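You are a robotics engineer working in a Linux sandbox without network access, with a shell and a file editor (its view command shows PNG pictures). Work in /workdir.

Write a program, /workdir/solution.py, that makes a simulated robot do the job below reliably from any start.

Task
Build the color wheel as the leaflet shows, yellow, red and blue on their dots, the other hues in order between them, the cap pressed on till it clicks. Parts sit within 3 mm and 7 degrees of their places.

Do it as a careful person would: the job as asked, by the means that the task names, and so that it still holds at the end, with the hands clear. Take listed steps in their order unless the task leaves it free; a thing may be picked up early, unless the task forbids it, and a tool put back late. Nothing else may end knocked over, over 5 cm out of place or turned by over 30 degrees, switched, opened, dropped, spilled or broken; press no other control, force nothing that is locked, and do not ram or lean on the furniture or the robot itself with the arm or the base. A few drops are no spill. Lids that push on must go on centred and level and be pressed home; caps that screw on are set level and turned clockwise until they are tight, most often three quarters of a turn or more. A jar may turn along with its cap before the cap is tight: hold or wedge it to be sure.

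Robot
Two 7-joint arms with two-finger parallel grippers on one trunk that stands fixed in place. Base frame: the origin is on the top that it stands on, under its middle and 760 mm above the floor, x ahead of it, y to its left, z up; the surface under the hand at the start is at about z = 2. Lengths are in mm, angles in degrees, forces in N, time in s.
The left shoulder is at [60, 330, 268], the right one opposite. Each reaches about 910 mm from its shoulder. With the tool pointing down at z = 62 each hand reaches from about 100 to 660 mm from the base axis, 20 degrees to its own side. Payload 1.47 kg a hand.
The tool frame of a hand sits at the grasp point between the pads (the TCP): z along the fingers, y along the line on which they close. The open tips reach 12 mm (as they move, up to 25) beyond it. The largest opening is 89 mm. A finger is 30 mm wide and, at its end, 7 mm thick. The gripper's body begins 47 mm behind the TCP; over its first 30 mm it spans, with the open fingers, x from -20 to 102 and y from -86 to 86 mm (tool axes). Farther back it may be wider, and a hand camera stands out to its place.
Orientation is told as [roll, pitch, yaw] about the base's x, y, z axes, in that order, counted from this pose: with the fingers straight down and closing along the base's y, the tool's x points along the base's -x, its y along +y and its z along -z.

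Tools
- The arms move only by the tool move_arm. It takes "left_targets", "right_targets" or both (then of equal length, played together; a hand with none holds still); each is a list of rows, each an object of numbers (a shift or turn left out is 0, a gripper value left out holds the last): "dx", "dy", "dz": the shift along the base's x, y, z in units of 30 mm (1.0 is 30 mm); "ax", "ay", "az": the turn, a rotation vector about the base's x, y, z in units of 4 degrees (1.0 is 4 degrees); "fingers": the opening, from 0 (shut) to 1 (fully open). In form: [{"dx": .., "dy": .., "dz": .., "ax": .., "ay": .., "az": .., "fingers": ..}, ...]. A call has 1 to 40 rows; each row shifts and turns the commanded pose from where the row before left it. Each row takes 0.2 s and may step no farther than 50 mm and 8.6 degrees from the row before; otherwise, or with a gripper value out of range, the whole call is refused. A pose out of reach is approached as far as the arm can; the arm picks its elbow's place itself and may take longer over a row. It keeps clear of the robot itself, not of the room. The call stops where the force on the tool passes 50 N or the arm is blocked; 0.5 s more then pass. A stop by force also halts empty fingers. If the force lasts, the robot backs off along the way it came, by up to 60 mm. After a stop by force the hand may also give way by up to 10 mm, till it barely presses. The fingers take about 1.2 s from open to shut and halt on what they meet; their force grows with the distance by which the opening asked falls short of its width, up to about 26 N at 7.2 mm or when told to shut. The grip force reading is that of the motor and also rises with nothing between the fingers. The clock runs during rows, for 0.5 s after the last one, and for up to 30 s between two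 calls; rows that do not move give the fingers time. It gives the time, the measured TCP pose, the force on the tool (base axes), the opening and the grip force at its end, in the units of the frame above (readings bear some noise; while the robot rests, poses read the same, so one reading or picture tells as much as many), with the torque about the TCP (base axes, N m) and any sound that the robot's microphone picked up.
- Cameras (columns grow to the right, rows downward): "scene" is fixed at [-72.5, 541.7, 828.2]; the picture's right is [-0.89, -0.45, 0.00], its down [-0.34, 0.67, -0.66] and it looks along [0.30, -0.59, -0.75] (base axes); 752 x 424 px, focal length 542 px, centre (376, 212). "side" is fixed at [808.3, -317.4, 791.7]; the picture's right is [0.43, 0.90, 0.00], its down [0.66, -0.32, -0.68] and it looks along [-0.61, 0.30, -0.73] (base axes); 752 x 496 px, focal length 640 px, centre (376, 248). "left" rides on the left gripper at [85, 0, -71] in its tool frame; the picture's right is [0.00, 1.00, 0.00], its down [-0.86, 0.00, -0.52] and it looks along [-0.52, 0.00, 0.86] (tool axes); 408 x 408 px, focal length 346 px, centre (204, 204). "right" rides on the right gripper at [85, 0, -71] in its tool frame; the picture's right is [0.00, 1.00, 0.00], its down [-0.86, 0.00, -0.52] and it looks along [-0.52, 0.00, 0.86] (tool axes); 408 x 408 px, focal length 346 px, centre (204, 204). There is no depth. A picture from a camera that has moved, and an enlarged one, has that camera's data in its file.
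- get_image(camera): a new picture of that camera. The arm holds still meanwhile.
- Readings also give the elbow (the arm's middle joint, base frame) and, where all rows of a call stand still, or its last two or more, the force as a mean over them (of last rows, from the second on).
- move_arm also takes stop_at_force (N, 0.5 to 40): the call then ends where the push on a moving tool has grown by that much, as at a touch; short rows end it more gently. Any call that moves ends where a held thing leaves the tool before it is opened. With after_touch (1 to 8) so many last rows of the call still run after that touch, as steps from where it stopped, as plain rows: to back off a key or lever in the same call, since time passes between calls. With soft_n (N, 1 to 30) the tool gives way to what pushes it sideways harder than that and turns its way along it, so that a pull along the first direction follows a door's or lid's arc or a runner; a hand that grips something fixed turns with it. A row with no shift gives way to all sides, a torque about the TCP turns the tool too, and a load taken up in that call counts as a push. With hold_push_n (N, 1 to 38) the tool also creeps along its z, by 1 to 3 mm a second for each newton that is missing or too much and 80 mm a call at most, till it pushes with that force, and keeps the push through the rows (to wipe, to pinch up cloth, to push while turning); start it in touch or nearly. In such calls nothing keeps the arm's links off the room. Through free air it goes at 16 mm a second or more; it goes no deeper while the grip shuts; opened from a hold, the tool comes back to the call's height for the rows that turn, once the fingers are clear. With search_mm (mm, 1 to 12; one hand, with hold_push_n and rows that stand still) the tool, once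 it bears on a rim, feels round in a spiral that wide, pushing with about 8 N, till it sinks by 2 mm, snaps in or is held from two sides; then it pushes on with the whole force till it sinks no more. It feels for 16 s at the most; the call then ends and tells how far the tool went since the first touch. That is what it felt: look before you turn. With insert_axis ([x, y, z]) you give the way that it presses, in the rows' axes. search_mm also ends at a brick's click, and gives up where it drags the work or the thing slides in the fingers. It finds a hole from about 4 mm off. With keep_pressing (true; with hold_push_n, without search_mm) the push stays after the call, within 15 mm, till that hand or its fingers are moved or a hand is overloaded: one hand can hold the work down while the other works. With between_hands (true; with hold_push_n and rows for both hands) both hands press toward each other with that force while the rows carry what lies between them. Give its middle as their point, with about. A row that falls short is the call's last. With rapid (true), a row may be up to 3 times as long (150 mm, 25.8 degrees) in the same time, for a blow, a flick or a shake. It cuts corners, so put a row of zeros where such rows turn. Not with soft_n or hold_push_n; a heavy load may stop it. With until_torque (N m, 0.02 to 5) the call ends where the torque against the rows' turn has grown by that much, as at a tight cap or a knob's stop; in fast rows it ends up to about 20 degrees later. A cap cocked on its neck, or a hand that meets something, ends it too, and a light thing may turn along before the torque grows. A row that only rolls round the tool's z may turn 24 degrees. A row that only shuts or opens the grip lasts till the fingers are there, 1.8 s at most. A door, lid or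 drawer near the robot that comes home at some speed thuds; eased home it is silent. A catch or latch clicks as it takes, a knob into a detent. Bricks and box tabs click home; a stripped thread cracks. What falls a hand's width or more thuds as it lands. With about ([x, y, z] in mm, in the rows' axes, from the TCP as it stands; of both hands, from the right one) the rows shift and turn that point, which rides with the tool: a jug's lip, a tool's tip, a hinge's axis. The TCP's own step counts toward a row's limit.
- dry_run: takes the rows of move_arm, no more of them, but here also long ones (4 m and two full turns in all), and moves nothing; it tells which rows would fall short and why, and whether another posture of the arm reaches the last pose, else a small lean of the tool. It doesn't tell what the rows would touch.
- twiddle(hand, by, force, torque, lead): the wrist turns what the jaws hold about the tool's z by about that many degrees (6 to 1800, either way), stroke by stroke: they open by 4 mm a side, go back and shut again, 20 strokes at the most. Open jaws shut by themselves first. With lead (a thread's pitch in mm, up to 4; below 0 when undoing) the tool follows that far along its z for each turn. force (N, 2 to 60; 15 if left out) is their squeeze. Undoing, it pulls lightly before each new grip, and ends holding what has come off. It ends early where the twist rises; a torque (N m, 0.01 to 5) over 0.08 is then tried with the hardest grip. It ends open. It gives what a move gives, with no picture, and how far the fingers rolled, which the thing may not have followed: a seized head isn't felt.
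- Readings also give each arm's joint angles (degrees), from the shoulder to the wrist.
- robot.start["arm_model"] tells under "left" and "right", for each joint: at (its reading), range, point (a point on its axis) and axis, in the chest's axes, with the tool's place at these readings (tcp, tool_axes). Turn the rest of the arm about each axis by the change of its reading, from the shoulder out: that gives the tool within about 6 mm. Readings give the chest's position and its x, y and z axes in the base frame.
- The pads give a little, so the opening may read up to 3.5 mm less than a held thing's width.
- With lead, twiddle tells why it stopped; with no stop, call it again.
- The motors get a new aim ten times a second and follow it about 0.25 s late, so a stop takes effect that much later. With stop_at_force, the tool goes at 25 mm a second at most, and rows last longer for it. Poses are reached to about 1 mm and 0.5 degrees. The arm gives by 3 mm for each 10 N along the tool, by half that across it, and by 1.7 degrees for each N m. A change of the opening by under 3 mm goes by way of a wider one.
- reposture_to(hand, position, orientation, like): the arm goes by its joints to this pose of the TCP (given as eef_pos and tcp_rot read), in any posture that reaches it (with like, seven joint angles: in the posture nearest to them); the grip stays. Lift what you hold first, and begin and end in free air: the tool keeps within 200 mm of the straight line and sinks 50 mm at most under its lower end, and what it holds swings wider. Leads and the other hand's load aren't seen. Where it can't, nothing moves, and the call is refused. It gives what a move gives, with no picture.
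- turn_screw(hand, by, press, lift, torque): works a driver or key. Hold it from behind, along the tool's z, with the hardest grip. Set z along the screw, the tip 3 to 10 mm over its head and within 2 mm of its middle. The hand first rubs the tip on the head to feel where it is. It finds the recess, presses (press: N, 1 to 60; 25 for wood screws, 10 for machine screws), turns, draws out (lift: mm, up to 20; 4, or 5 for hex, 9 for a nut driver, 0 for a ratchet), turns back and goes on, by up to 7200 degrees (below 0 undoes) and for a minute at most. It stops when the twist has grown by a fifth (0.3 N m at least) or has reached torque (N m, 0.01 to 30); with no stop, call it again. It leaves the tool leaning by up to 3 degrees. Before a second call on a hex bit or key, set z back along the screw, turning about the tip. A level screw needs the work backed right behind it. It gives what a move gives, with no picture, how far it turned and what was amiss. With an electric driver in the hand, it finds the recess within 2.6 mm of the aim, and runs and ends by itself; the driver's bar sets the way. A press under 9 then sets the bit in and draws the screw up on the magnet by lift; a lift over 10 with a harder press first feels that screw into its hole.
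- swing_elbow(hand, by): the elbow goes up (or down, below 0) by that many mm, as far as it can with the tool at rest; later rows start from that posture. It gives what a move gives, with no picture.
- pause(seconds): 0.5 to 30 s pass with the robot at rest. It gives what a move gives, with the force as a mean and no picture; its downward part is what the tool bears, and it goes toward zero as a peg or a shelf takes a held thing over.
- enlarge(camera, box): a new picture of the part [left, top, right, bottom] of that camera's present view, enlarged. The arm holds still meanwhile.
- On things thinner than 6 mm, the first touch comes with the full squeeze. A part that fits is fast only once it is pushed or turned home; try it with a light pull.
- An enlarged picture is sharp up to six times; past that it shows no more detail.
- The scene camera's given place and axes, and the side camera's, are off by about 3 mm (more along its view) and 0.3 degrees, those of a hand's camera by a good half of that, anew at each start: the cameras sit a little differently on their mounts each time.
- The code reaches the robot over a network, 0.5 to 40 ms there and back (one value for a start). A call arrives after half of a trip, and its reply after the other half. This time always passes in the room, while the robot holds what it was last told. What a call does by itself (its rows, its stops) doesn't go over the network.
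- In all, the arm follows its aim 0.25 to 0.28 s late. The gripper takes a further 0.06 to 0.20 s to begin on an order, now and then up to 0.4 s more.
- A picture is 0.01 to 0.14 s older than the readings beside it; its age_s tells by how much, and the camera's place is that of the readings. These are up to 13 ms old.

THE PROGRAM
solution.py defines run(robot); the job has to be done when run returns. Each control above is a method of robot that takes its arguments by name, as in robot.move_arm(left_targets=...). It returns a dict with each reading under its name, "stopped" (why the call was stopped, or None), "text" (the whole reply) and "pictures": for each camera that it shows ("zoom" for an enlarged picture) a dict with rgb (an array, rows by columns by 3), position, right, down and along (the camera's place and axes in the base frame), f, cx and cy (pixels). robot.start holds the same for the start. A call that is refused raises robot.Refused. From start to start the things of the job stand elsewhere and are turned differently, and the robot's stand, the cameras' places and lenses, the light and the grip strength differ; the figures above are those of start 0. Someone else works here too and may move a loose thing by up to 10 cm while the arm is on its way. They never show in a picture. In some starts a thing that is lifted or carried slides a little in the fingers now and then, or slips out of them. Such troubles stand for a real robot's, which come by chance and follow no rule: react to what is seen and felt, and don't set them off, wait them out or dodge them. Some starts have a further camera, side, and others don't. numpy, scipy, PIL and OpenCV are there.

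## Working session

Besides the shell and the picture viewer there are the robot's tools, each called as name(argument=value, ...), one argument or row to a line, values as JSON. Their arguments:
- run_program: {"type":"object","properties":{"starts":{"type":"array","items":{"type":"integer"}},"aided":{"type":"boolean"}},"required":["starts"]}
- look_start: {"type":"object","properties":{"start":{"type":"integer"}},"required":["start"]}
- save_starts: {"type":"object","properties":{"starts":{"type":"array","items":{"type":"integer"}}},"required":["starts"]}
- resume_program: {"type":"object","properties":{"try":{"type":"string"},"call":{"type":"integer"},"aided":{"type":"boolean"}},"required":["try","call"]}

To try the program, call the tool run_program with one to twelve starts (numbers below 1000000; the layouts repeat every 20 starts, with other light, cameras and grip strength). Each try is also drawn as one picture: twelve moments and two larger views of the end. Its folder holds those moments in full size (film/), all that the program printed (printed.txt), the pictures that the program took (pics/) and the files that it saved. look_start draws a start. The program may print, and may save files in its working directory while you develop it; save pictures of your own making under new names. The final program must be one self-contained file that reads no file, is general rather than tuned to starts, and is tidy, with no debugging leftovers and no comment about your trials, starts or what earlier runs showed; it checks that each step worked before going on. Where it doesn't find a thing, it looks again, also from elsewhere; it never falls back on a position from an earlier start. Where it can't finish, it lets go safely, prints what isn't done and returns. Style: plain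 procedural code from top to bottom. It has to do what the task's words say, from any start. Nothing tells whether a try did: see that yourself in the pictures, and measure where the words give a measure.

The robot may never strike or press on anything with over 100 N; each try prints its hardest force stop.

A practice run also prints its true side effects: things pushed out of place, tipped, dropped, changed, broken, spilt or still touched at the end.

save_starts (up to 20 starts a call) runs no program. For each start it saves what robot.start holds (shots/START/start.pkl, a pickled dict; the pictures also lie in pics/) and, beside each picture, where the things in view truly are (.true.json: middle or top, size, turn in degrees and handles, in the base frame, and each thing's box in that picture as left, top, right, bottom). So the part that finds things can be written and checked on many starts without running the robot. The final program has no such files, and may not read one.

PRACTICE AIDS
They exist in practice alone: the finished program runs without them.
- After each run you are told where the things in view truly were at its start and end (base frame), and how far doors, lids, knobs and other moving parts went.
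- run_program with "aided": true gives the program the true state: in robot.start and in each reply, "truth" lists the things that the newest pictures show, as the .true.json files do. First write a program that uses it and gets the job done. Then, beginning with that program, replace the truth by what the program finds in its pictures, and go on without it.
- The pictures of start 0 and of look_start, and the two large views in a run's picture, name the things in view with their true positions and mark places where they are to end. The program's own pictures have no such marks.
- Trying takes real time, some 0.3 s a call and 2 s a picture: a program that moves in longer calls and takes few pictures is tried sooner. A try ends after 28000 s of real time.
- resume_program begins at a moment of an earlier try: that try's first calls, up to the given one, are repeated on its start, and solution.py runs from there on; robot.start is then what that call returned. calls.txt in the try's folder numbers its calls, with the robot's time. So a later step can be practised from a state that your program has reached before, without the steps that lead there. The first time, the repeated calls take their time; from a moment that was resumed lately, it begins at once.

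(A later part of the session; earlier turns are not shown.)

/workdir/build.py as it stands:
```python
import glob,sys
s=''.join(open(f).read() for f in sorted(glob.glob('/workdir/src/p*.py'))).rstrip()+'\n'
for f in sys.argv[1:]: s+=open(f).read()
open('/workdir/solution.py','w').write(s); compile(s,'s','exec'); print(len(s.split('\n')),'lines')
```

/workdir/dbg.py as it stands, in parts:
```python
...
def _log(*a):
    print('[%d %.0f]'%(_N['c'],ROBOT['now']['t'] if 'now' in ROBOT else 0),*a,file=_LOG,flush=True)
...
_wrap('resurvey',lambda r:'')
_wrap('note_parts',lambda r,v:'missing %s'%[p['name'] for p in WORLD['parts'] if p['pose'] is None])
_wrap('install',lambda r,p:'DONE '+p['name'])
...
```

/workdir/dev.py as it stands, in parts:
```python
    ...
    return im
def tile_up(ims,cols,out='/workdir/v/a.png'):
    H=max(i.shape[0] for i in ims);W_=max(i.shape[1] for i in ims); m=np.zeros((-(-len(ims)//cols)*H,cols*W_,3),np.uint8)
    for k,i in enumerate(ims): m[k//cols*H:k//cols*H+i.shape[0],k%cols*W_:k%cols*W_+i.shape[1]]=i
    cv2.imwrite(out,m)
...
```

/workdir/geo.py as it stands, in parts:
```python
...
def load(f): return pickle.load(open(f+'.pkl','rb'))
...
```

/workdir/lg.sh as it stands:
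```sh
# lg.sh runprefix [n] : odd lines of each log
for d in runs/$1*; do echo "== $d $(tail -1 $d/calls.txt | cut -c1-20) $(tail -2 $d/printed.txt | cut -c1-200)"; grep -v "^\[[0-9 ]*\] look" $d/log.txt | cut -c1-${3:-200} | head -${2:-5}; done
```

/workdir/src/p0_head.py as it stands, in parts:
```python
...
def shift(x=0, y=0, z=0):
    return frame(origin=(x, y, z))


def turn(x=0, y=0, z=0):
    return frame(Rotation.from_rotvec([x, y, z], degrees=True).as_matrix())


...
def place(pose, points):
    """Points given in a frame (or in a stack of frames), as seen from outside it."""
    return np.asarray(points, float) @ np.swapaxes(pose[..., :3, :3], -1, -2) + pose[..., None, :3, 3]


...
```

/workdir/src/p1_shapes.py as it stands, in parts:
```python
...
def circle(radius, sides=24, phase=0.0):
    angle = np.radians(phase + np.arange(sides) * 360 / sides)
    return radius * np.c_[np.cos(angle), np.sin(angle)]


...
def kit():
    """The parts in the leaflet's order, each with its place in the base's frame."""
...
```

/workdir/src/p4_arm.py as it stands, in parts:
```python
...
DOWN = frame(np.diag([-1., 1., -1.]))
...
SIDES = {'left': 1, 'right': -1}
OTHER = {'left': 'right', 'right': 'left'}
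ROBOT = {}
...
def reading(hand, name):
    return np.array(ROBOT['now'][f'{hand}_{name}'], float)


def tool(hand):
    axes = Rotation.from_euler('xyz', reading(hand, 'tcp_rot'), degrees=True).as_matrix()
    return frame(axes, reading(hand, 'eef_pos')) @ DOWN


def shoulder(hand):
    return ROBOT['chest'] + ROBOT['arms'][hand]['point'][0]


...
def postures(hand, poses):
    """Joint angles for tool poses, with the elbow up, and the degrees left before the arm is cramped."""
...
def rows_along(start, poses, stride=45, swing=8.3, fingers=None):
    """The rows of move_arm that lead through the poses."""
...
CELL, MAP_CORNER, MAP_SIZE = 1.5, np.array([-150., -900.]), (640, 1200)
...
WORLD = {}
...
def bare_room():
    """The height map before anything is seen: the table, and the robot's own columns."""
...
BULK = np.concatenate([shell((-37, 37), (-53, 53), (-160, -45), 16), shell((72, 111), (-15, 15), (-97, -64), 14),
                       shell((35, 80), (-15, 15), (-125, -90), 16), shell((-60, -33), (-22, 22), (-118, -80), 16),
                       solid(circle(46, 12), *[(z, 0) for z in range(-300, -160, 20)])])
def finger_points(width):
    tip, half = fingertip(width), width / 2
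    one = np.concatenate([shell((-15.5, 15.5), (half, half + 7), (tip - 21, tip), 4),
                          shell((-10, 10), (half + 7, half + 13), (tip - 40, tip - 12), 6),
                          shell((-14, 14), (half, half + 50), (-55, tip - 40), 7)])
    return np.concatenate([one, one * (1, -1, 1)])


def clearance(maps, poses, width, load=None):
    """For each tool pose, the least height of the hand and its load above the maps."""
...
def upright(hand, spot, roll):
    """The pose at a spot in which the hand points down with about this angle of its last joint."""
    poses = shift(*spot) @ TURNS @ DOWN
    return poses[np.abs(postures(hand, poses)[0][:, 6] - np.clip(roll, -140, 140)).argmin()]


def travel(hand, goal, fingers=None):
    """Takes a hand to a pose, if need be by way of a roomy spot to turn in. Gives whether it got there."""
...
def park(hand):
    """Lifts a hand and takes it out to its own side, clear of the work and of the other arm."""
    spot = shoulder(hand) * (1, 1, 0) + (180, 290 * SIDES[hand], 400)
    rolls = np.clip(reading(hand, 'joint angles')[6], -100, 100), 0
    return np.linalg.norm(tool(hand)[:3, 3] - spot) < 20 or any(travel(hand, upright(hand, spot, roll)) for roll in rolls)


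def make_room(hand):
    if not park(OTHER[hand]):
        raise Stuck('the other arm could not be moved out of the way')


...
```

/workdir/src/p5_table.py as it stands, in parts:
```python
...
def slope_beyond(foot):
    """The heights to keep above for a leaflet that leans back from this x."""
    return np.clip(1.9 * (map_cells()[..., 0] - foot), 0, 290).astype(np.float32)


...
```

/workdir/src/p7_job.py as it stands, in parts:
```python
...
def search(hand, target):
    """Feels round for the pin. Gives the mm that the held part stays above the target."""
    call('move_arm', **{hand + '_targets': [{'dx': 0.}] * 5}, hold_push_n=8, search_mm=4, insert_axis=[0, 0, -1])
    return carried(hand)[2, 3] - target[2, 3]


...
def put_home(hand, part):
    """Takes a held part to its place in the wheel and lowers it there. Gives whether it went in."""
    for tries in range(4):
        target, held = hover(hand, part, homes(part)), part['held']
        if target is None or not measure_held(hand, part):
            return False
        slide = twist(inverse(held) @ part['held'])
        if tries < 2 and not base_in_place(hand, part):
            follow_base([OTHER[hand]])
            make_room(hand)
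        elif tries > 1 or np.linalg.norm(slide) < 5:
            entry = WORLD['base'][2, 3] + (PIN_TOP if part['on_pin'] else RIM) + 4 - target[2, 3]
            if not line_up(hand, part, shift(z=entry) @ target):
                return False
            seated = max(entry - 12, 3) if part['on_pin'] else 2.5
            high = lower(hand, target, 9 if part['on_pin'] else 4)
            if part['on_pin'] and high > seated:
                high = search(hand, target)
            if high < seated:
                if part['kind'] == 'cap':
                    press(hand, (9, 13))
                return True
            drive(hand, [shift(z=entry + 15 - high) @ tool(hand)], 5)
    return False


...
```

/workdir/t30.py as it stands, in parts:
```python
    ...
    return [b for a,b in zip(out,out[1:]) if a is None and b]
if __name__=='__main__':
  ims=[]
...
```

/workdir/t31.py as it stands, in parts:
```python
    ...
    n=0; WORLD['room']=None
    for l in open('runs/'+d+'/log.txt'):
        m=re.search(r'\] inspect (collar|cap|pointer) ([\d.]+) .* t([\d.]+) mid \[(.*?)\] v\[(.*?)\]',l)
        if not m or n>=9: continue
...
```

```bash
cd /workdir && cat > an.py <<'E'
# an.py run [maxlines] [width]: show the parts that needed more than one plain go
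import sys,re,glob
N=int(sys.argv[2]) if len(sys.argv)>2 else 30; W=int(sys.argv[3]) if len(sys.argv)>3 else 170
for d in sorted(glob.glob('runs/%s*'%sys.argv[1]),key=lambda s:int(s.split('start')[1])):
    L=[l.rstrip() for l in open(d+'/log.txt') if '] look' not in l]
    print('==',d[5:],L[-1].split(']')[0][1:],' '.join(open(d+'/printed.txt').read().split('\n')[-3:])[:120])
    blocks=[[]]
    for l in L:
        blocks[-1].append(l)
        if re.search(r'\] (install DONE|note_parts missing.*\n$|review)',l) or (len(blocks)==1 and 'note_parts' in l): blocks.append([])
    out=[]
    for k,b in enumerate(blocks):
        t='\n'.join(b)
        if k==0: out+=[l for l in b if '!' in l or 'travel' in l or ('missing' in l and '[]' not in l)]; continue
        if 'review' in t:
            out+=[l for l in b if 'astray []' not in l and 'follow_base' not in l]; continue
        odd=t.count('] plan')!=1 or t.count('] inspect')!=2 or t.count('] hover') or t.count('] search') or 'False' in t or t.count('] lower')!=1 or '!' in t.replace("! move_arm  ['heard: snap']",'') or 'DONE' not in t
        if odd: out+=[l for l in b if not re.search(r'\] (locate|base_in_place True|install|support 0\.[6-9])',l)]+['']
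    if N: print('\n'.join(re.sub(r' +',' ',l).replace('[ ','[')[:W] for l in out[:N]))
E
python an.py 020 45
```

```text
== 020_start3 825 1213 The color wheel is built. 
[105 177] inspect red center piece 0.93 [323. -162.8 10.4] y0.0 t0.1 mid [323. -162.8 22.9] v[27, 28] true [323.0, -163.0, 23.0] y0.0 t0
[105 177] plan red center piece left lean 0 pitch 0 c[0. 0. 20.] rest None
[117 198] take_hold True w12.1
[122 207] held v30 True w12.1 s[97 97] n2 moved [-0.1 -0.4 0. -0.7 -0.1 -0.6] off [0.5 -0.7 66. 0.5 0.4 0.6]
[126 211] held v32 True w12.1 s[87 87] n2 moved [-0. 0.1 0.1 0.2 -0. -0. ] off [-0.6 0.2 9.4 -0.3 -0.2 0.1]
[127 213] lower high 3.2 F[-0.5 -0.5 0.7]
[131 217] held v33 True w12.1 s[96 96] n2 moved [0. -0.1 -0.1 -0.7 -0. -0.4] off [-0.3 0.8 66. 0.8 -0. 0.4]
[135 221] held v35 True w12.1 s[86 86] n2 moved [-0. 0.1 0. 0.4 0. 0.1] off [0.7 -0.4 9.2 -0.5 0. -0.2]
[137 223] held v36 True w12.1 s[87 87] n2 moved [0. -0. -0. -0. -0. -0.] off [-0.4 -0. 9.6 0.1 -0.1 0.3]
[138 225] lower high -0.3 F[-0.1 1. 1.3]
[148 239] inspect red center piece 1.01 [252.1 34.2 19.9] y-120.0 t0.0 mid [252.1 34.2 32.4] v[37, 38] true [252.0, 34.0, 33.0] y-120.0 t0

[309 472] inspect green tile 0.94 [267.4 260.5 10. ] y180.0 t0.0 mid [267.4 260.5 22.5] v[75, 76] true [267.0, 260.0, 23.0] y-180.0 t0
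[309 472] plan green tile left lean 15 pitch 15 c[12. 0. 21.] rest None
[317 484] take_hold True w12.3
[322 490] held v78 True w12.3 s[90 94] n2 moved [-0.2 0.2 -0.3 -0.8 -0.1 -0.5] off [0.3 0.3 66. 0.7 -0.1 0.7]
[326 494] held v80 True w12.3 s[86 88] n2 moved [-0.1 -0.2 0. -0.3 -0.1 0.2] off [0.2 -0.1 10.2 0.1 -0.1 0.1]
[327 496] lower high 3.1 F[-0.8 0.3 1.2]
[331 500] held v81 True w12.3 s[91 93] n2 moved [-0.1 0. 0.1 -0.3 -0.1 -0.3] off [0.3 -0. 65.3 0.3 -0.3 0.4]
[335 504] held v83 True w12.3 s[86 86] n2 moved [-0. -0.2 0. -0.3 -0.1 0.1] off [-0.9 0. 9.8 0.1 0.2 -0.1]
[337 506] held v84 True w12.3 s[86 88] n2 moved [0.1 -0.1 -0. 0.3 0.1 0.1] off [0.3 -0.3 8.8 -0.1 -0.3 -0.3]
[338 508] lower high -0.1 F[0.1 0. 0.6]
[348 522] inspect green tile 0.98 [300.9 118.2 20.2] y59.7 t0.1 mid [300.9 118.3 32.7] v[85, 86] true [301.0, 118.0, 33.0] y60.0 t0

[388 578] inspect orange tile 0.90 [209. 370.5 10. ] y-179.9 t0.0 mid [209. 370.5 22.5] v[95, 96] true [209.0, 370.0, 23.0] y-180.0 t0
[388 578] plan orange tile left lean 30 pitch 30 c[12. -0. 22.] rest None
[396 591] take_hold True w12.3
[402 598] held v98 True w12.3 s[86 86] n2 moved [0.1 0.1 -0. -0.7 0.1 -0.3] off [0. 0. 65.9 0.2 0.3 0.6]
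[406 603] held v100 True w12.3 s[88 87] n2 moved [0.1 -0. -0.1 0.1 0. -0.2] off [-0.4 -0.6 9.4 -0.3 -0. -0.2]
[408 604] held v101 True w12.3 s[89 88] n2 moved [-0.1 0.1 -0.1 0.4 0.1 0.2] off [0.5 0.2 9.4 -0.3 -0.6 -0.1]
[409 606] lower high 2.9 F[-1.2 0.2 0.3]
[413 610] held v102 True w12.3 s[89 89] n2 moved [0. -0. 0. -0.5 0. -0. ] off [-0.1 -0.1 66.1 0.1 0.2 0.1]
[417 614] held v104 True w12.3 s[89 90] n2 moved [-0. 0. -0.1 0.6 0.1 0.1] off [0.4 0.1 7.5 -0.1 -0.2 -0.3]
[418 616] lower high 3.5 F[-0.8 0. 0.6]
[422 619] held v105 True w12.3 s[91 92] n2 moved [0. -0. 0. -0.5 -0. -0.1] off [-0.2 0.1 65.7 0.3 0.5 0.5]
[425 624] held v106 True w12.3 s[90 90] n2 moved [0.1 -0.1 0. 0.1 -0. -0.2] off [0.4 -0.4 9.3 -0. -0.2 0.1]
[426 626] lower high -0.3 F[0.1 0.1 0.1]
[436 640] inspect orange tile 0.97 [300.6 2. 19.6] y-60.6 t0.0 mid [300.6 2. 32.1] v[107, 108] true [301.0, 2.0, 33.0] y-61.0 t0

[478 702] inspect teal tile 0.91 [202.2 294.8 10. ] y169.5 t0.0 mid [202.2 294.8 21.2] v[117, 118] true [202.0, 295.0, 21.0] y169.0 t0
[478 702] plan teal tile left lean 30 pitch 30 c[11. 0. 22.] rest None
[488 717] take_hold False w0.0
[495 729] inspect teal tile 0.66 [259.6 325.2 15.2] y-177.1 t21.4 mid [255.6 325. 25.6] v[120, 121] true [259.0, 325.0, 21.0] y-177.0 t0 (1.2s)
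[501 741] inspect teal tile 0.68 [259.4 325.2 14.8] y-177.1 t20.1 mid [255.6 325. 25.3] v[122, 123] true [259.0, 325.0, 21.0] y-177.0 t0 (1.4s)
[501 741] plan teal tile left lean 10 pitch 30 c[11. 0. 22.] rest None
== 020_start7 682 1140 Stopped: the orange tile could not be put in its place. Not done: orange tile, lime tile, teal tile, indigo tile, magent
[332 501] inspect violet tile 0.93 [199.9 397.1 10. ] y84.0 t0.0 mid [199.9 397.1 22.5] v[81, 82] true [200.0, 397.0, 23.0] y84.0 t0
[332 501] plan violet tile left lean 30 pitch 30 c[-12. 0. 22.] rest None
[340 515] take_hold True w11.8
[342 518] ! refused reposture_to it found no way there; nothing moved [178. -34. 127.] [63. -13. 0. 154. 50. 35. -103.]
[349 530] held v84 True w11.8 s[91 92] n2 moved [0. 0.2 -0.6 -0.2 -0.3 0.1] off [0.1 -0.4 66.6 -0.4 -0.1 -0.2]
[353 534] held v86 True w11.8 s[88 90] n2 moved [0.2 0. -0.2 -0. -0. 0.1] off [0.1 0.5 8.4 0. 0.1 0.2]
[354 536] lower high -0.4 F[-0.1 -0.9 1.5]
[364 550] inspect violet tile 0.97 [177.9 -35.5 20. ] y-169.6 t0.0 mid [177.9 -35.5 32.5] v[87, 88] true [178.0, -35.0, 33.0] y-170.0 t0

[364 550] ! refused reposture_to it found no way there; nothing moved [174. 293. 130.] [47. -46. 0. 171. -14. 84. 157.]
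[368 555] ! refused reposture_to it found no way there; nothing moved [174. 293. 130.] [47. -46. 0. 171. -14. 84. 157.]
[368 555] travel left False to [173.7 292.8 130.4] y105.0 t148.8 at [240. 69.6 230. ] y89.8 t179.9 q [54. -30. 1. 145. 1. 66. 144.] want [47. -46. 0. 171. -14. 84. 157.]
[375 569] inspect orange tile 0.86 [171.1 329.8 8.6] y1.5 t28.3 mid [165.2 329.8 19.6] v[89, 90] true [165.0, 330.0, 18.0] y1.0 t28 (1.3s)
[375 569] plan orange tile left lean 32 pitch 60 c[12. 0. 22.] rest [247.4 124.5 8.6] y1.5 t28.3 (4.0s)
[380 577] ! move_arm ["left hand out of reach, approached as far as the arm can: row 1 (row 1: the arm would meet the robot's body; short by 7.0 mm and 0.0 degrees)"] Non
[381 578] ! move_arm ["left hand out of reach, approached as far as the arm can: row 1 (row 1: the arm would meet the robot's body; short by 4.0 mm and 0.0 degrees)"] Non
[383 588] feel short 59.5 F[-0.7 0.4 -0.5]
[387 593] take_hold False w28.4
[396 608] inspect orange tile 0.87 [171.1 329.9 8.6] y1.6 t28.4 mid [165.2 330. 19.6] v[92, 93] true [165.0, 330.0, 18.0] y1.0 t28 (1.4s)
[396 608] plan orange tile left lean 37 pitch 60 c[12. 0. 22.] rest [241.6 130.4 8.6] y91.6 t28.4 (3.4s)
[397 613] ! refused reposture_to it found no way there; nothing moved [157. 311. 110.] [30. -35. 0. 169. -8. 81. 13.]
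[401 618] ! refused reposture_to it found no way there; nothing moved [157. 311. 110.] [30. -35. 0. 169. -8. 81. 13.]
[401 618] travel left False to [157. 310.8 110.2] y-17.0 t143.4 at [240.3 69.7 230.5] y-45.0 t179.9 q [54. -30. 2. 145. 1. 66. 10.] want [30. -35. 0. 169. -8. 81. 13.]
[401 618] take_hold False w22.1
[402 620] ! refused reposture_to it found no way there; nothing moved [174. 293. 130.] [47. -46. 0. 171. -14. 84. 157.]
[406 625] ! refused reposture_to it found no way there; nothing moved [174. 293. 130.] [47. -46. 0. 171. -14. 84. 157.]
[406 625] travel left False to [173.9 293. 130.4] y105.0 t148.8 at [240.3 70. 230. ] y90.0 t179.9 q [54. -31. 2. 145. 1. 66. 144.] want [47. -46. 0. 171. -14. 84. 157.]
[413 639] inspect orange tile 0.86 [171. 329.7 8.6] y1.6 t28.1 mid [165.1 329.8 19.6] v[94, 95] true [165.0, 330.0, 18.0] y1.0 t28 (1.3s)
[413 639] plan orange tile left lean 38 pitch 60 c[12. 0. 22.] rest [247.4 124.4 8.6] y1.6 t28.1 (4.8s)
[414 646] ! refused reposture_to it found no way there; nothing moved [155. 351. 110.] [-33. -33. 0. 169. 9. 81. -14.]
[418 651] ! refused reposture_to it found no way there; nothing moved [155. 351. 110.] [-33. -33. 0. 169. 9. 81. -14.]
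[418 651] travel left False to [155.4 351. 109.6] y18.0 t141.9 at [240. 69.9 229.8] y-74.8 t179.9 q [55. -30. 0. 145. 0. 66. -20.] want [-33. -33. 0. 169. 9. 81. -14.]
[418 651] take_hold False w21.7
[419 654] ! refused reposture_to it found no way there; nothing moved [174. 293. 130.] [47. -46. 0. 171. -14. 84. 157.]
[423 660] ! refused reposture_to it found no way there; nothing moved [174. 293. 130.] [47. -46. 0. 171. -14. 84. 157.]
[423 660] travel left False to [173.8 292.8 130.3] y105.0 t148.8 at [239.8 70. 229.5] y90.2 t179.9 q [52. -31. 2. 145. 1. 66. 144.] want [47. -46. 0. 171. -14. 84. 157.]
[430 674] inspect orange tile 0.86 [171.1 329.9 8.5] y1.6 t28.2 mid [165.2 329.9 19.6] v[96, 97] true [165.0, 330.0, 18.0] y1.0 t28 (1.3s)
[430 674] plan orange tile left lean 32 pitch 60 c[12. 0. 22.] rest [247.4 124.5 8.5] y1.6 t28.2 (3.1s)
[435 682] ! move_arm ["left hand out of reach, approached as far as the arm can: row 1 (row 1: the arm would meet the robot's body; short by 8.0 mm and 0.0 degrees)"] Non
[436 682] ! move_arm ["left hand out of reach, approached as far as the arm can: row 1 (row 1: the arm would meet the robot's body; short by 4.0 mm and 0.0 degrees)"] Non
[438 692] feel short 58.5 F[-0.2 0.5 0.2]
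[442 697] take_hold False w27.3
[452 709] follow_base [243.4 -23.3 2. ] y10.2 t0.1 0.90 (1.0s)
[493 766] note_parts missing [] (27.6s)
[493 766] resurvey (31.3s)
== 020_start15 906 1255               ~~~~~~~^~~~~~~~~~~~~~~~~~~~~~~~~~~~~~~~~~~~~~~~~~~~~~~~~~~~~~~~~~~~~~~~~~~~~~~~~~~~~~~~~ TypeError: can't 
[71 130] inspect blue center piece 0.93 [207.1 -163. 10. ] y-0.0 t0.1 mid [207.1 -163. 22.5] v[19, 20] true [207.0, -163.0, 23.0] y0.0 t0
[71 130] plan blue center piece right lean 15 pitch 15 c[0. 0. 24.] rest None
[81 146] take_hold False w0.0
[88 158] inspect blue center piece 0.91 [215.7 -192.4 10.1] y0.7 t0.1 mid [215.7 -192.4 22.6] v[22, 23] true [215.0, -192.0, 23.0] y1.0 t0 (1.6s)
[88 158] plan blue center piece right lean 15 pitch 15 c[-6. 0. 26.] rest None
[96 172] take_hold True w12.0
[101 178] held v25 True w12.0 s[92 91] n2 moved [0. -1.2 0.2 -0.4 0. -0.1] off [-0.4 0.5 66.3 -0.3 -0.5 0.1]
[105 182] held v27 True w12.0 s[99 99] n2 moved [-0. -0.1 0.1 -0.4 0. -0.3] off [-0.1 0.6 8.6 -0.3 -0. 0.5]
[106 184] lower high -0.0 F[-0.6 0.6 -0.4]
[116 196] inspect blue center piece 0.98 [251.6 85.5 19.6] y119.9 t0.0 mid [251.6 85.5 32.1] v[28, 29] true [252.0, 85.0, 33.0] y120.0 t0

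[284 436] inspect yellow tile 0.88 [266.8 315.5 10. ] y0.1 t0.0 mid [266.9 315.5 22.5] v[68, 69] true [267.0, 315.0, 23.0] y0.0 t0
[284 436] plan yellow tile left lean 15 pitch 15 c[-6. -0. 23.] rest None
[292 450] take_hold True w12.5
[297 457] held v71 True w12.5 s[63 71] n2 moved [0.9 -0.3 -0.7 0.4 -1.4 -0.1] off [-0.3 -0.9 67.2 0.2 -1.3 0.2]
[301 461] held v73 True w12.5 s[54 51] n19 moved [2.3 -0.3 -3.5 1.1 19.7 -3.5] off [-6.3 -3.8 12.5 -9.8 16.9 3.5]
[303 464] held v74 True w12.5 s[39 40] n19 moved [0.3 0.1 -0.5 1. -19.7 1.7] off [4.4 0.6 11. 7.9 -17.8 -2. ]
[305 466] held v75 True w12.5 s[62 63] n2 moved [-0.1 -0.5 -0.2 -0. -0. 0. ] off [3. 0.6 10.1 1.4 -4.3 -0.2]
[307 467] held v76 True w12.5 s[59 60] n19 moved [-0. 0.3 0.1 -0.1 0. 0.1] off [-0. -0.1 10.2 0.1 -0.2 -0.3]
[308 468] lower high 9.0 F[0.3 -1.1 0.2]
[309 470] hover NONE gap [array([-7.9])]
[312 474] held v77 True w12.5 s[63 81] n2 moved [-3. 0.5 2.6 -1.5 -3.3 0.9] off [-81.7 -126.7 63.7 2.7 -2.3 -1.1]
[315 479] held v78 True w12.5 s[89 85] n2 moved [-0. -0. 0.1 -0.2 -0. -0. ] off [-82.7 -128.9 -7.3 0.2 -0.1 -0.1]
[317 480] held v79 True w12.5 s[89 85] n2 moved [-0. -0. 0. -0.1 -0. -0.1] off [-84.5 -128.3 -8.7 0.2 0.4 -0.1]
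[319 482] held v80 True w12.5 s[90 85] n2 moved [-0. -0. 0. -0.1 0. -0.1] off [-83.9 -129. -7.4 0. -0.2 -0. ]
[320 484] lower high 3.3 F[-0.1 -0.5 1. ]
[323 489] put_aside [250.8 -69.5 3.2] y-0.1 t0.2 (1.2s)
[330 498] inspect yellow tile 0.76 [251.5 -68.8 1.9] y-0.3 t0.1 mid [251.5 -68.8 14.4] v[81, 82] true [251.0, -69.0, 15.0] y0.0 t0 (1.1s)
[330 498] plan yellow tile left lean 0 pitch 0 c[0. 0. 20.] rest None
[338 514] take_hold True w12.5
[343 519] held v84 True w12.5 s[82 83] n2 moved [0.2 -0.3 0. 0.2 0.1 0.1] off [0.2 -0.1 65.6 -0.2 0.2 -0.3]
[347 523] held v86 True w12.5 s[65 65] n2 moved [-0. -0.1 -0.1 0.1 0. 0.4] off [-0.7 -0.2 10.1 0.3 -0.2 -0.2]
[348 525] lower high 0.1 F[0.2 0.3 -0.1]
[358 537] inspect yellow tile 0.85 [334.3 59.2 19.7] y-0.1 t0.0 mid [334.3 59.1 32.2] v[87, 88] true [334.0, 59.0, 33.0] y0.0 t0

[473 695] inspect lime tile 0.78 [258.6 457.3 10.9] y134.0 t23.3 mid [258.6 461.7 21.1] v[115, 116] true [259.0, 462.0, 19.0] y129.0 t23
[473 695] plan lime tile left lean 23 pitch 0 c[0. 0. 21.] rest None
[481 708] take_hold True w12.1
[488 715] held v118 True w11.8 s[89 89] n2 moved [0.5 1.9 0.9 -0.1 0.1 -0.9] off [-1.8 -0.9 65.2 -0.2 0.2 0.8]
[492 720] held v120 True w11.8 s[94 95] n2 moved [0.1 0.1 0. 0.2 0. -0.2] off [0.7 0.7 8.6 -0. -0.4 0.1]
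[494 721] held v121 True w11.8 s[95 95] n2 moved [-0. 0. 0. 0.2 -0. 0.1] off [0.4 -0.2 8.5 -0. -0.6 -0. ]
[495 723] lower high 3.8 F[-0.1 -1.6 -0.5]
[499 726] held v122 True w11.8 s[93 94] n2 moved [0. 0. -0.1 0. 0. 0.1] off [-0.3 0. 66.1 0.1 0.1 -0.2]
[503 731] held v124 True w11.8 s[96 96] n2 moved [0. -0. 0. 0.1 0. 0.2] off [0.7 0.6 8.4 -0.1 -0.5 0.1]
[505 732] held v125 True w11.8 s[96 97] n2 moved [-0. 0. -0. 0. 0. -0.] off [0.1 -0.5 9.5 -0.1 0. 0.2]
== 020_start17 1021 1603 The color wheel is built. 
[72 133] inspect blue center piece 0.94 [206.7 -412.9 10. ] y0.0 t0.0 mid [206.7 -412.9 22.5] v[19, 20] true [207.0, -413.0, 23.0] y0.0 t0
[72 133] plan blue center piece right lean 15 pitch 15 c[0. 0. 24.] rest None
[80 145] take_hold True w12.4
[85 151] held v22 True w12.4 s[94 94] n2 moved [0.2 0.2 -0. 0.3 -0. 0.2] off [0.4 0.2 65.6 0.2 0. -0.4]
[89 156] held v24 True w12.4 s[92 92] n2 moved [0. 0. -0. -0.1 -0.1 0. ] off [0.9 0.8 11.3 -0.2 -0.1 0.1]
[91 157] held v25 True w12.4 s[96 96] n2 moved [0. 0. -0. 0.1 -0. 0. ] off [0.3 0. 8.6 0.3 0.1 0. ]
[92 159] lower high 2.6 F[0. -0.3 0.3]
[96 163] held v26 True w12.4 s[94 95] n2 moved [-0. -0.1 -0. 0. 0. 0. ] off [-0. 0.3 66.3 0.3 0.1 -0. ]
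[100 167] held v28 True w12.4 s[93 94] n2 moved [0. 0.1 -0. 0. -0.1 0.1] off [0.5 -0.8 9.9 -0.1 -0.1 -0.1]
[102 168] held v29 True w12.4 s[95 96] n2 moved [-0. 0. 0. 0.1 -0. 0.1] off [-0.1 0.4 8.9 0.4 0.1 -0.2]
[103 170] lower high -0.1 F[0.2 0.8 0.5]
[113 187] inspect blue center piece 0.99 [252.4 -167.8 19.9] y120.9 t0.0 mid [252.4 -167.8 32.4] v[30, 31] true [253.0, -168.0, 33.0] y121.0 t0

[120 196] inspect red center piece 0.93 [315.9 -435.2 10.1] y-90.8 t0.1 mid [315.9 -435.2 22.6] v[32, 33] true [316.0, -435.0, 23.0] y-91.0 t0
[120 196] plan red center piece right lean 15 pitch 15 c[12. 0. 21.] rest None
[130 214] take_hold False w0.0
[139 228] inspect red center piece 0.00 [315.9 -435.1 10. ] y-90.7 t0.0 mid [315.9 -435.1 22.5] v[35, 36] true [237.0, -463.0, 23.0] y-87.0 t0 (1.3s)
[147 243] inspect red center piece 0.00 [316.1 -435.4 10.4] y-90.7 t0.0 mid [316.1 -435.4 22.9] v[37, 38] true [237.0, -463.0, 23.0] y-87.0 t0 (1.7s)
[156 254] follow_base [267.8 -193.8 1.9] y0.9 t0.1 0.95 (1.3s)
[196 306] note_parts missing [] (33.7s)
[196 306] resurvey (37.5s)
[204 347] inspect red center piece 0.95 [237. -463.2 10. ] y-87.3 t0.1 mid [237. -463.1 22.5] v[54, 55] true [237.0, -463.0, 23.0] y-87.0 t0
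[204 347] plan red center piece right lean 15 pitch 15 c[-12. 0. 21.] rest None
[212 361] take_hold True w12.3
[214 364] ! refused reposture_to it found no way there; nothing moved [249. -220. 126.] [22. -34. 0. 163. 10. 63. -149.]
[221 377] held v57 True w12.3 s[95 95] n2 moved [0. -1.1 0.1 0.3 0. -0. ] off [0.7 0.4 66. 0.3 -0. 0.3]
[225 381] held v59 True w12.3 s[88 90] n2 moved [0. 0.1 0.1 0.2 -0. -0. ] off [-0.4 0.6 11. -0.1 -0.2 -0.1]
[227 382] held v60 True w12.3 s[89 90] n2 moved [-0. 0. 0. 0.1 -0. 0. ] off [-0.3 -0.4 8.8 -0.1 -0.3 -0.1]
[228 384] lower high -0.1 F[0. -0.5 -0.8]
[238 397] inspect red center piece 1.01 [253.5 -219.9 19.7] y-118.9 t0.0 mid [253.5 -219.9 32.2] v[61, 62] true [254.0, -220.0, 33.0] y-119.0 t0

[281 456] inspect blue tile 0.93 [325. 65.5 10. ] y170.0 t0.0 mid [325. 65.5 22.5] v[71, 72] true [325.0, 65.0, 23.0] y170.0 t0
[281 456] plan blue tile left lean 0 pitch 0 c[0. 0. 20.] rest None
[292 476] feel short 3.0 F[-0.1 0.2 0.3]
[294 478] take_hold True w12.2
[299 485] held v74 True w12.2 s[94 94] n2 moved [0.2 -1.9 0.1 0.2 0.1 0.5] off [-0.3 -1.9 65.7 -0.2 0.1 -0.6]
[303 489] held v76 True w12.2 s[82 81] n2 moved [0.1 0. -0.1 0.1 0.1 -0.2] off [0.8 -0.8 9.6 -0.1 -0.2 0.2]
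[305 490] held v77 True w12.2 s[94 95] n2 moved [0.1 0. -0.1 0. 0.1 -0.1] off [-0.2 0.3 8.9 0.2 0.5 0.3]
[306 492] lower high 3.6 F[0.4 -0.2 -1. ]
[310 496] held v78 True w12.2 s[96 96] n2 moved [-0. -0. -0.1 0.1 0. 0.7] off [-0.1 0. 66.2 -0.3 -0.1 -0.7]
[314 500] held v80 True w12.2 s[94 94] n2 moved [-0.1 0.1 0. 0. -0.1 -0.5] off [-0.9 0.7 9.4 0.1 -0. 0.8]
[316 502] held v81 True w12.2 s[94 95] n2 moved [0.1 -0. 0. -0. 0. -0.4] off [-0.3 0.4 9.1 -0.1 -0.1 0.4]
[317 504] lower high 0.3 F[0.3 0.1 2.8]
[327 519] inspect blue tile 0.99 [234.3 -136.1 20.6] y120.9 t0.0 mid [234.3 -136.1 33.1] v[82, 83] true [234.0, -136.0, 33.0] y121.0 t0
```

View /workdir/runs/020_start3/film.png

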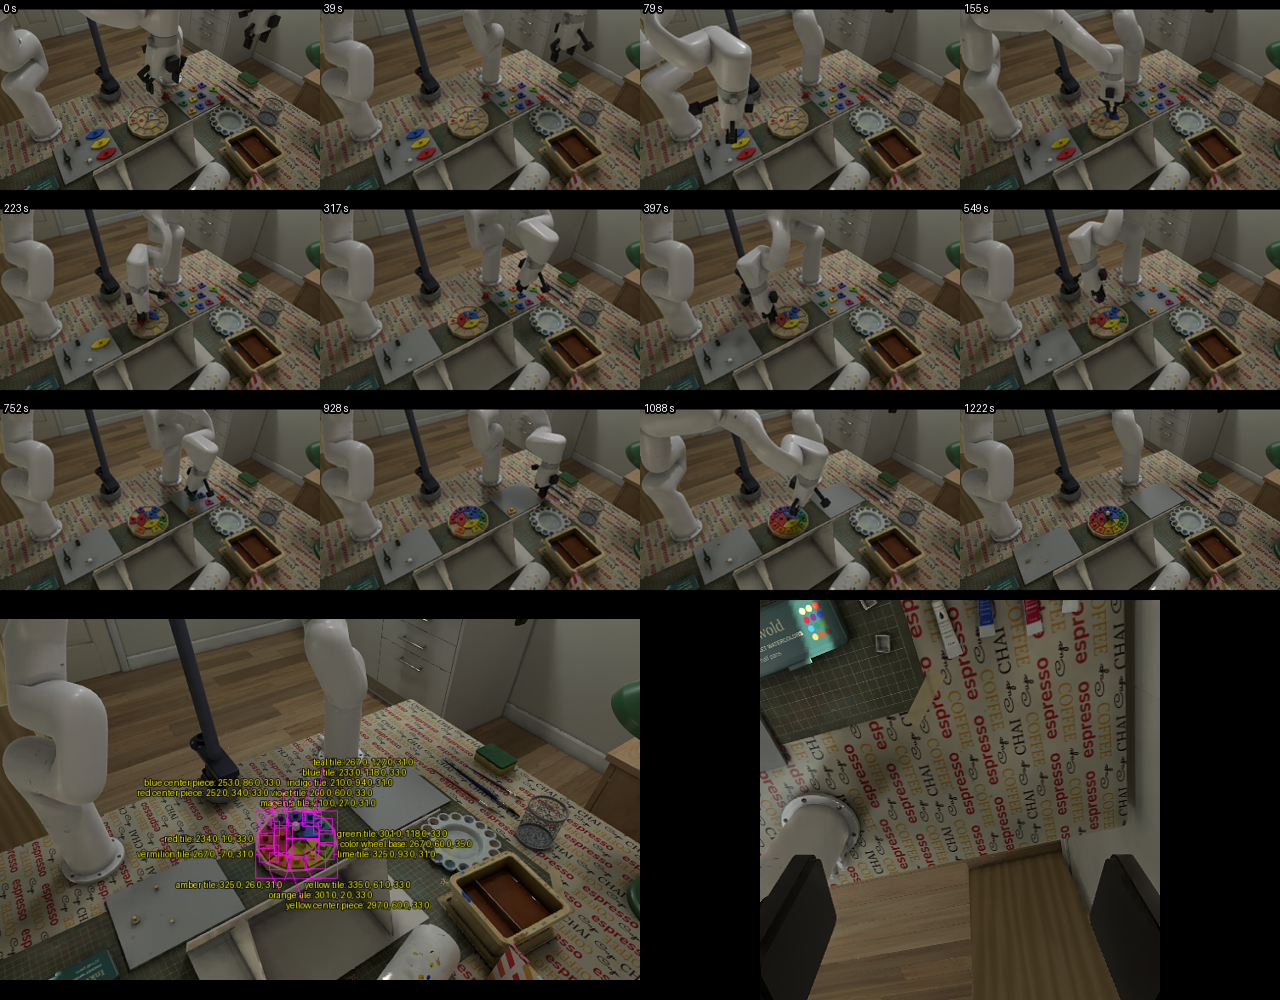

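```bash
cd /workdir && cat x3.py; head -c 1500 runs/018*/printed.txt; ls runs/018*/ | head; python - <<'E'
from dev import *
import pickle
s=pickle.load(open('shots/7/start.pkl','rb')); a=s['arm_model']['left']; print(np.array(a['point']),a['at'],a['range'],s['chest position'])
for k in range(20):
    s=pickle.load(open('shots/%d/start.pkl'%k,'rb')); print(k,np.array(s['chest position']),np.array(s['arm_model']['left']['point'][0]),end='; ')
E
```

```text
def run(robot):
    ROBOT.update(link=robot, now=robot.start, arms=robot.start['arm_model'], chest=np.array(robot.start['chest position'], float))
    WORLD.update(base=None, parts=kit(), room=np.maximum(bare_room(), slope_beyond(350)))
    hand='right'; _log(ROBOT['arms'][hand]['range']); make_room(hand)
    for yaw in (0,60,-90,120):
        F=shift(*shoulder(hand)[:2])@turn(z=-50)
        P0=F@shift(260,0,110)@turn(z=yaw+180)@DOWN; _log('yaw',yaw,travel(hand,P0,89),reading(hand,'joint angles'))
        for lean in (0,15,30):
            for r in range(220,90,-10):
                P=F@shift(r,0,33)@turn(y=lean)@turn(z=yaw+180)@DOWN
                txt=robot.dry_run(**{hand+'_targets':rows_along(tool(hand),[shift(z=60)@P,P],1500,170)})['text']
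                if 'every row' not in txt:
                    _log('  lean',lean,'r',r,postures(hand,P[None])[0][0].round(),txt[:330].replace('\n',' ')); break
calls.txt
film
film.png
log.txt
pics
printed.txt
solution.py
[[ 60.  330.    0. ]
 [ 60.  330.    0. ]
 [  7.5 267.4 281.4]
 [ 53.8 288.2 294.7]
 [362.6 445.7 238.3]
 [362.6 445.7 238.3]
 [429.3 482.2 141.3]] [-50.0, -16.19, 24.95, 126.81, 7.29, 68.1, 151.32] [[-175.0, 175.0], [-116.0, 118.0], [-175.0, 175.0], [-3.0, 181.0], [-175.0, 175.0], [-95.0, 178.0], [-175.0, 175.0]] [0.0, 0.1, 268.0]
0 [ -0.1   0.1 268.2] [ 60. 330.   0.]; 1 [ -0.    0.  267.9] [ 60. 330.   0.]; 2 [ -0.    0.1 268. ] [ 60. 330.   0.]; 3 [  0.1  -0.  267.9] [ 60. 330.   0.]; 4 [  0.1  -0.1 268. ] [ 60. 330.   0.]; 5 [ -0.1   0.  268.1] [ 60. 330.   0.]; 6 [  0.    0.2 268. ] [ 60. 330.   0.]; 7 [  0.    0.1 268. ] [ 60. 330.   0.]; 8 [  0.2   0.1 268. ] [ 60. 330.   0.]; 9 [  0.   -0.1 268.1] [ 60. 330.   0.]; 10 [  0.   -0.  268.1] [ 60. 330.   0.]; 11 [ -0.2   0.1 268.2] [ 60. 330.   0.]; 12 [ -0.1  -0.  267.9] [ 60. 330.   0.]; 13 [ -0.    0.1 267.9] [ 60. 330.   0.]; 14 [  0.   -0.1 268. ] [ 60. 330.   0.]; 15 [  0.1   0.  267.9] [ 60. 330.   0.]; 16 [  0.  -0. 268.] [ 60. 330.   0.]; 17 [  0.1  -0.  267.9] [ 60. 330.   0.]; 18 [  0.   -0.  267.9] [ 60. 330.   0.]; 19 [ -0.1  -0.1 267.9] [ 60. 330.   0.]; 
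```

```bash
cd /workdir && cut -c1-420 runs/018*/log.txt | sed -n 2,7p; cat > x3.py <<'E'
def run(robot):
    import pickle
    ROBOT.update(link=robot, now=robot.start, arms=robot.start['arm_model'], sounds='', chest=np.array(robot.start['chest position'], float))
    WORLD.update(base=None, parts=kit(), failed=[], room=np.maximum(bare_room(), slope_beyond(350)))
    rng=np.random.default_rng(int(abs(robot.start['left_eef_pos'][0]*10))); out=[]
    for hand in SIDES: park(hand)
    for hand,col in (('left','left'),('right','left')):
        make_room(hand)
        P0=upright(hand,(260,250 if hand=='left' else 150,200),0); _log(travel(hand,P0,22))
        n=0
        while n<450:
            a=rng.uniform(-90,90) if hand==col else rng.uniform(-100,30); r=rng.uniform(75,170 if hand==col else 220); z=rng.choice([20,30,45,70,110])
            P=shift(*shoulder(col)[:2])@turn(z=a)@shift(r,0,z)
            lean=rng.uniform(0,62); d=rng.uniform(-90,90)
            P=P@turn(z=d)@turn(y=lean)@turn(z=rng.uniform(0,360))@DOWN@shift(z=-25)
            q,sl=postures(hand,P[None])
            if hand==col and sl[0]<0 or clearance([np.full(MAP_SIZE,0.)]*2,P[None],22)[0]<0: continue
            n+=1
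            txt=robot.dry_run(**{hand+'_targets':rows_along(tool(hand),[shift(z=60)@P,P],1500,170)})['text']
            out.append((hand,col,P,q[0],sl[0],txt,reading(OTHER[hand],'joint angles')))
    pickle.dump(out,open('dry.pkl','wb'))
E
python build.py dbg.py x3.py
```

```text
[6 9] yaw 0 True [-49.8 -32.7  -0.3 167.6  -0.2  44.9   0.1]
[6 9]   lean 0 r 170 [-50. -44.   0. 189.   0.  35.   0.] right hand would fall short: row 2 (row 2: joint 2, 4 at its end (1 is at the shoulder); short by 7.0 mm and 0.0 degrees; another posture of the arm reaches the last pose)
[6 9]   lean 15 r 100 [-50. -52.   0. 189.   0.  58.   0.] right hand would fall short: row 2 (row 2: the arm would meet the robot's body; short by 43.0 mm and 0.0 degrees; no clear posture reaches the last pose from here; it does with the tool turned by [2.0, 15.0, 3.0] degrees about the base axes)
[8 12] yaw 60 True [-48.2 -32.6  -2.2 167.5  -1.4  45.1 -59.1]
[8 12]   lean 0 r 170 [-50. -44.   0. 189.   0.  35. -60.] right hand would fall short: row 2 (row 2: joint 2, 4 at its end (1 is at the shoulder); short by 8.0 mm and 0.0 degrees; another posture of the arm reaches the last pose)
[8 12]   lean 15 r 130 [-50. -37.   0. 183.   0.  48. -60.] right hand would fall short: row 2 (row 2: the arm would meet the robot's body; short by 54.0 mm and 0.0 degrees; no clear posture reaches the last pose from here; it does with the tool turned by [15.0, 3.0, -2.0] degrees about the base axes)
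1626 lines
```

run_program(
  starts=[7,3],
  aided=true,
)

```text
start 7: the program ran to its end; ended at 44 s after 914 calls; force stops 0; side effects: none; picture: runs/021_start7/film.png
truly, at the start (base frame, mm): color wheel base middle [243.0, -23.0, 35.0], turned -80.0 degrees; yellow tile middle [267.0, 265.0, 23.0], turned -90.0 degrees; amber tile middle [325.0, 210.0, 21.0], turned -98.0 degrees; orange tile middle [165.0, 330.0, 18.0], turned -89.0 degrees; vermilion tile middle [325.0, 375.0, 21.0], turned -80.0 degrees; red tile middle [167.0, 190.0, 19.0], turned -71.0 degrees; magenta tile middle [325.0, 320.0, 21.0], turned -105.0 degrees; violet tile middle [200.0, 397.0, 23.0], turned -6.0 degrees; indigo tile middle [267.0, 320.0, 21.0], turned -98.0 degrees; blue tile middle [325.0, 265.0, 23.0], turned 80.0 degrees; teal tile middle [209.0, 265.0, 21.0], turned -80.0 degrees; green tile middle [267.0, 210.0, 23.0], turned 90.0 degrees; lime tile middle [267.0, 375.0, 21.0], turned 80.0 degrees; yellow center piece middle [265.0, -213.0, 23.0], turned -90.0 degrees; red center piece middle [323.0, -213.0, 23.0], turned -90.0 degrees; blue center piece middle [182.0, -207.0, 23.0], turned 108.0 degrees
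truly, at the end (base frame, mm): color wheel base middle [243.0, -23.0, 35.0], turned -80.0 degrees; yellow tile middle [267.0, 265.0, 23.0], turned -90.0 degrees; amber tile middle [325.0, 210.0, 21.0], turned -98.0 degrees; orange tile middle [165.0, 330.0, 18.0], turned -89.0 degrees; vermilion tile middle [325.0, 375.0, 21.0], turned -80.0 degrees; red tile middle [167.0, 190.0, 19.0], turned -71.0 degrees; magenta tile middle [325.0, 320.0, 21.0], turned -105.0 degrees; violet tile middle [200.0, 397.0, 23.0], turned -6.0 degrees; indigo tile middle [267.0, 320.0, 21.0], turned -98.0 degrees; blue tile middle [325.0, 265.0, 23.0], turned 80.0 degrees; teal tile middle [209.0, 265.0, 21.0], turned -80.0 degrees; green tile middle [267.0, 210.0, 23.0], turned 90.0 degrees; lime tile middle [267.0, 375.0, 21.0], turned 80.0 degrees; yellow center piece middle [265.0, -213.0, 23.0], turned -90.0 degrees; red center piece middle [323.0, -213.0, 23.0], turned -90.0 degrees; blue center piece middle [182.0, -207.0, 23.0], turned 108.0 degrees

start 3: the program ran to its end; ended at 67 s after 914 calls; force stops 0; side effects: none; picture: runs/021_start3/film.png
truly, at the start (base frame, mm): color wheel base middle [267.0, 60.0, 35.0], turned -90.0 degrees; yellow tile middle [267.0, 315.0, 23.0], turned -90.0 degrees; amber tile middle [325.0, 260.0, 21.0], turned -98.0 degrees; orange tile middle [209.0, 370.0, 23.0], turned 90.0 degrees; vermilion tile middle [337.0, 445.0, 21.0], turned 172.0 degrees; red tile middle [163.0, 223.0, 17.0], turned -131.0 degrees; magenta tile middle [325.0, 370.0, 21.0], turned -105.0 degrees; violet tile middle [209.0, 425.0, 23.0], turned -90.0 degrees; indigo tile middle [267.0, 370.0, 21.0], turned -98.0 degrees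; blue tile middle [325.0, 315.0, 23.0], turned 80.0 degrees; teal tile middle [202.0, 295.0, 21.0], turned 79.0 degrees; green tile middle [267.0, 260.0, 23.0], turned 90.0 degrees; lime tile middle [267.0, 456.0, 21.0], turned -138.0 degrees; yellow center piece middle [265.0, -163.0, 23.0], turned -90.0 degrees; red center piece middle [323.0, -163.0, 23.0], turned -90.0 degrees; blue center piece middle [207.0, -163.0, 23.0], turned -90.0 degrees
truly, at the end (base frame, mm): color wheel base middle [267.0, 60.0, 35.0], turned -90.0 degrees; yellow tile middle [267.0, 315.0, 23.0], turned -90.0 degrees; amber tile middle [325.0, 260.0, 21.0], turned -98.0 degrees; orange tile middle [209.0, 370.0, 23.0], turned 90.0 degrees; vermilion tile middle [337.0, 445.0, 21.0], turned 172.0 degrees; red tile middle [163.0, 223.0, 17.0], turned -131.0 degrees; magenta tile middle [325.0, 370.0, 21.0], turned -105.0 degrees; violet tile middle [209.0, 425.0, 23.0], turned -90.0 degrees; indigo tile middle [267.0, 370.0, 21.0], turned -98.0 degrees; blue tile middle [325.0, 315.0, 23.0], turned 80.0 degrees; teal tile middle [202.0, 295.0, 21.0], turned 79.0 degrees; green tile middle [267.0, 260.0, 23.0], turned 90.0 degrees; lime tile middle [267.0, 456.0, 21.0], turned -138.0 degrees; yellow center piece middle [265.0, -163.0, 23.0], turned -90.0 degrees; red center piece middle [323.0, -163.0, 23.0], turned -90.0 degrees; blue center piece middle [207.0, -163.0, 23.0], turned -90.0 degrees
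```

```bash
cd /workdir && cat > t34.py <<'E'
from dev import *
import re
D=sum([pickle.load(open(f,'rb')) for f in glob.glob('runs/021*/dry.pkl')],[])
s=pickle.load(open('shots/7/start.pkl','rb')); ROBOT.update(arms=s['arm_model'],chest=np.array(s['chest position'],float))
def kind(t):
    if 'every row' in t: return 'ok'
    m=re.findall(r'row \d: ([^;]*);',t); w=m[-1] if m else t[:60]
    return re.sub(r'\(1 is.*','',w)+(' +other' if 'another posture' in t else ' +none' if 'no clear' in t else '')
if __name__=='__main__':
  for hand in SIDES:
    E=[d for d in D if d[0]==hand]; print(hand,collections.Counter(kind(d[5]) for d in E).most_common(9))
  import matplotlib; matplotlib.use('Agg'); import matplotlib.pyplot as plt
E
sed -i '$d' t34.py; python t34.py; python - <<'E'
import sys; sys.path.insert(0,'/workdir')
from t34 import *
im=np.full((500,1300,3),255,np.uint8)
for k,hand in enumerate(SIDES):
    E=[d for d in D if d[0]==hand]; P=np.array([d[2] for d in E]); ks=[kind(d[5]) for d in E]
    tips=np.linalg.norm(place(P,finger_points(22))[...,:2]-(60,330),axis=2).min(1); bulk=np.linalg.norm(place(P,BULK)[...,:2]-(60,330),axis=2).min(1)
    for a,b,c in zip(tips,bulk,ks):
        col=(0,160,0) if c=='ok' else (0,0,255) if 'body' in c else (255,0,0) if 'other arm' in c else (0,200,255)
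        cv2.circle(im,(int(k*650+(a-40)*3.5),int(500-(b-20)*2.2)),3,col,-1)
    for a in range(40,220,20): cv2.putText(im,str(a),(int(k*650+(a-40)*3.5),495),0,.4,(0,0,0))
    for b in range(40,240,20): cv2.putText(im,str(b),(k*650,int(500-(b-20)*2.2)),0,.4,(0,0,0))
cv2.imwrite('/workdir/v/a.png',im)
E
```

```text
left [('ok', 648), ("the arm would meet the robot's body +none", 165), ("the arm would meet the robot's body +other", 72), ('joint 2, 4 at its end  +other', 9), ('joint 2, 4 at its end  +none', 4), ('joint 4, 7 at its end  +other', 1), ('joint 4 at its end  +none', 1)]
right [('the arm would meet the other arm +none', 296), ('ok', 273), ('the arm would meet the other arm +other', 168), ('the arm is stretched +none', 122), ("the arm would meet the robot's body +none", 20), ("the arm would meet the robot's body +other", 14), ('the arm is stretched +other', 7)]
```

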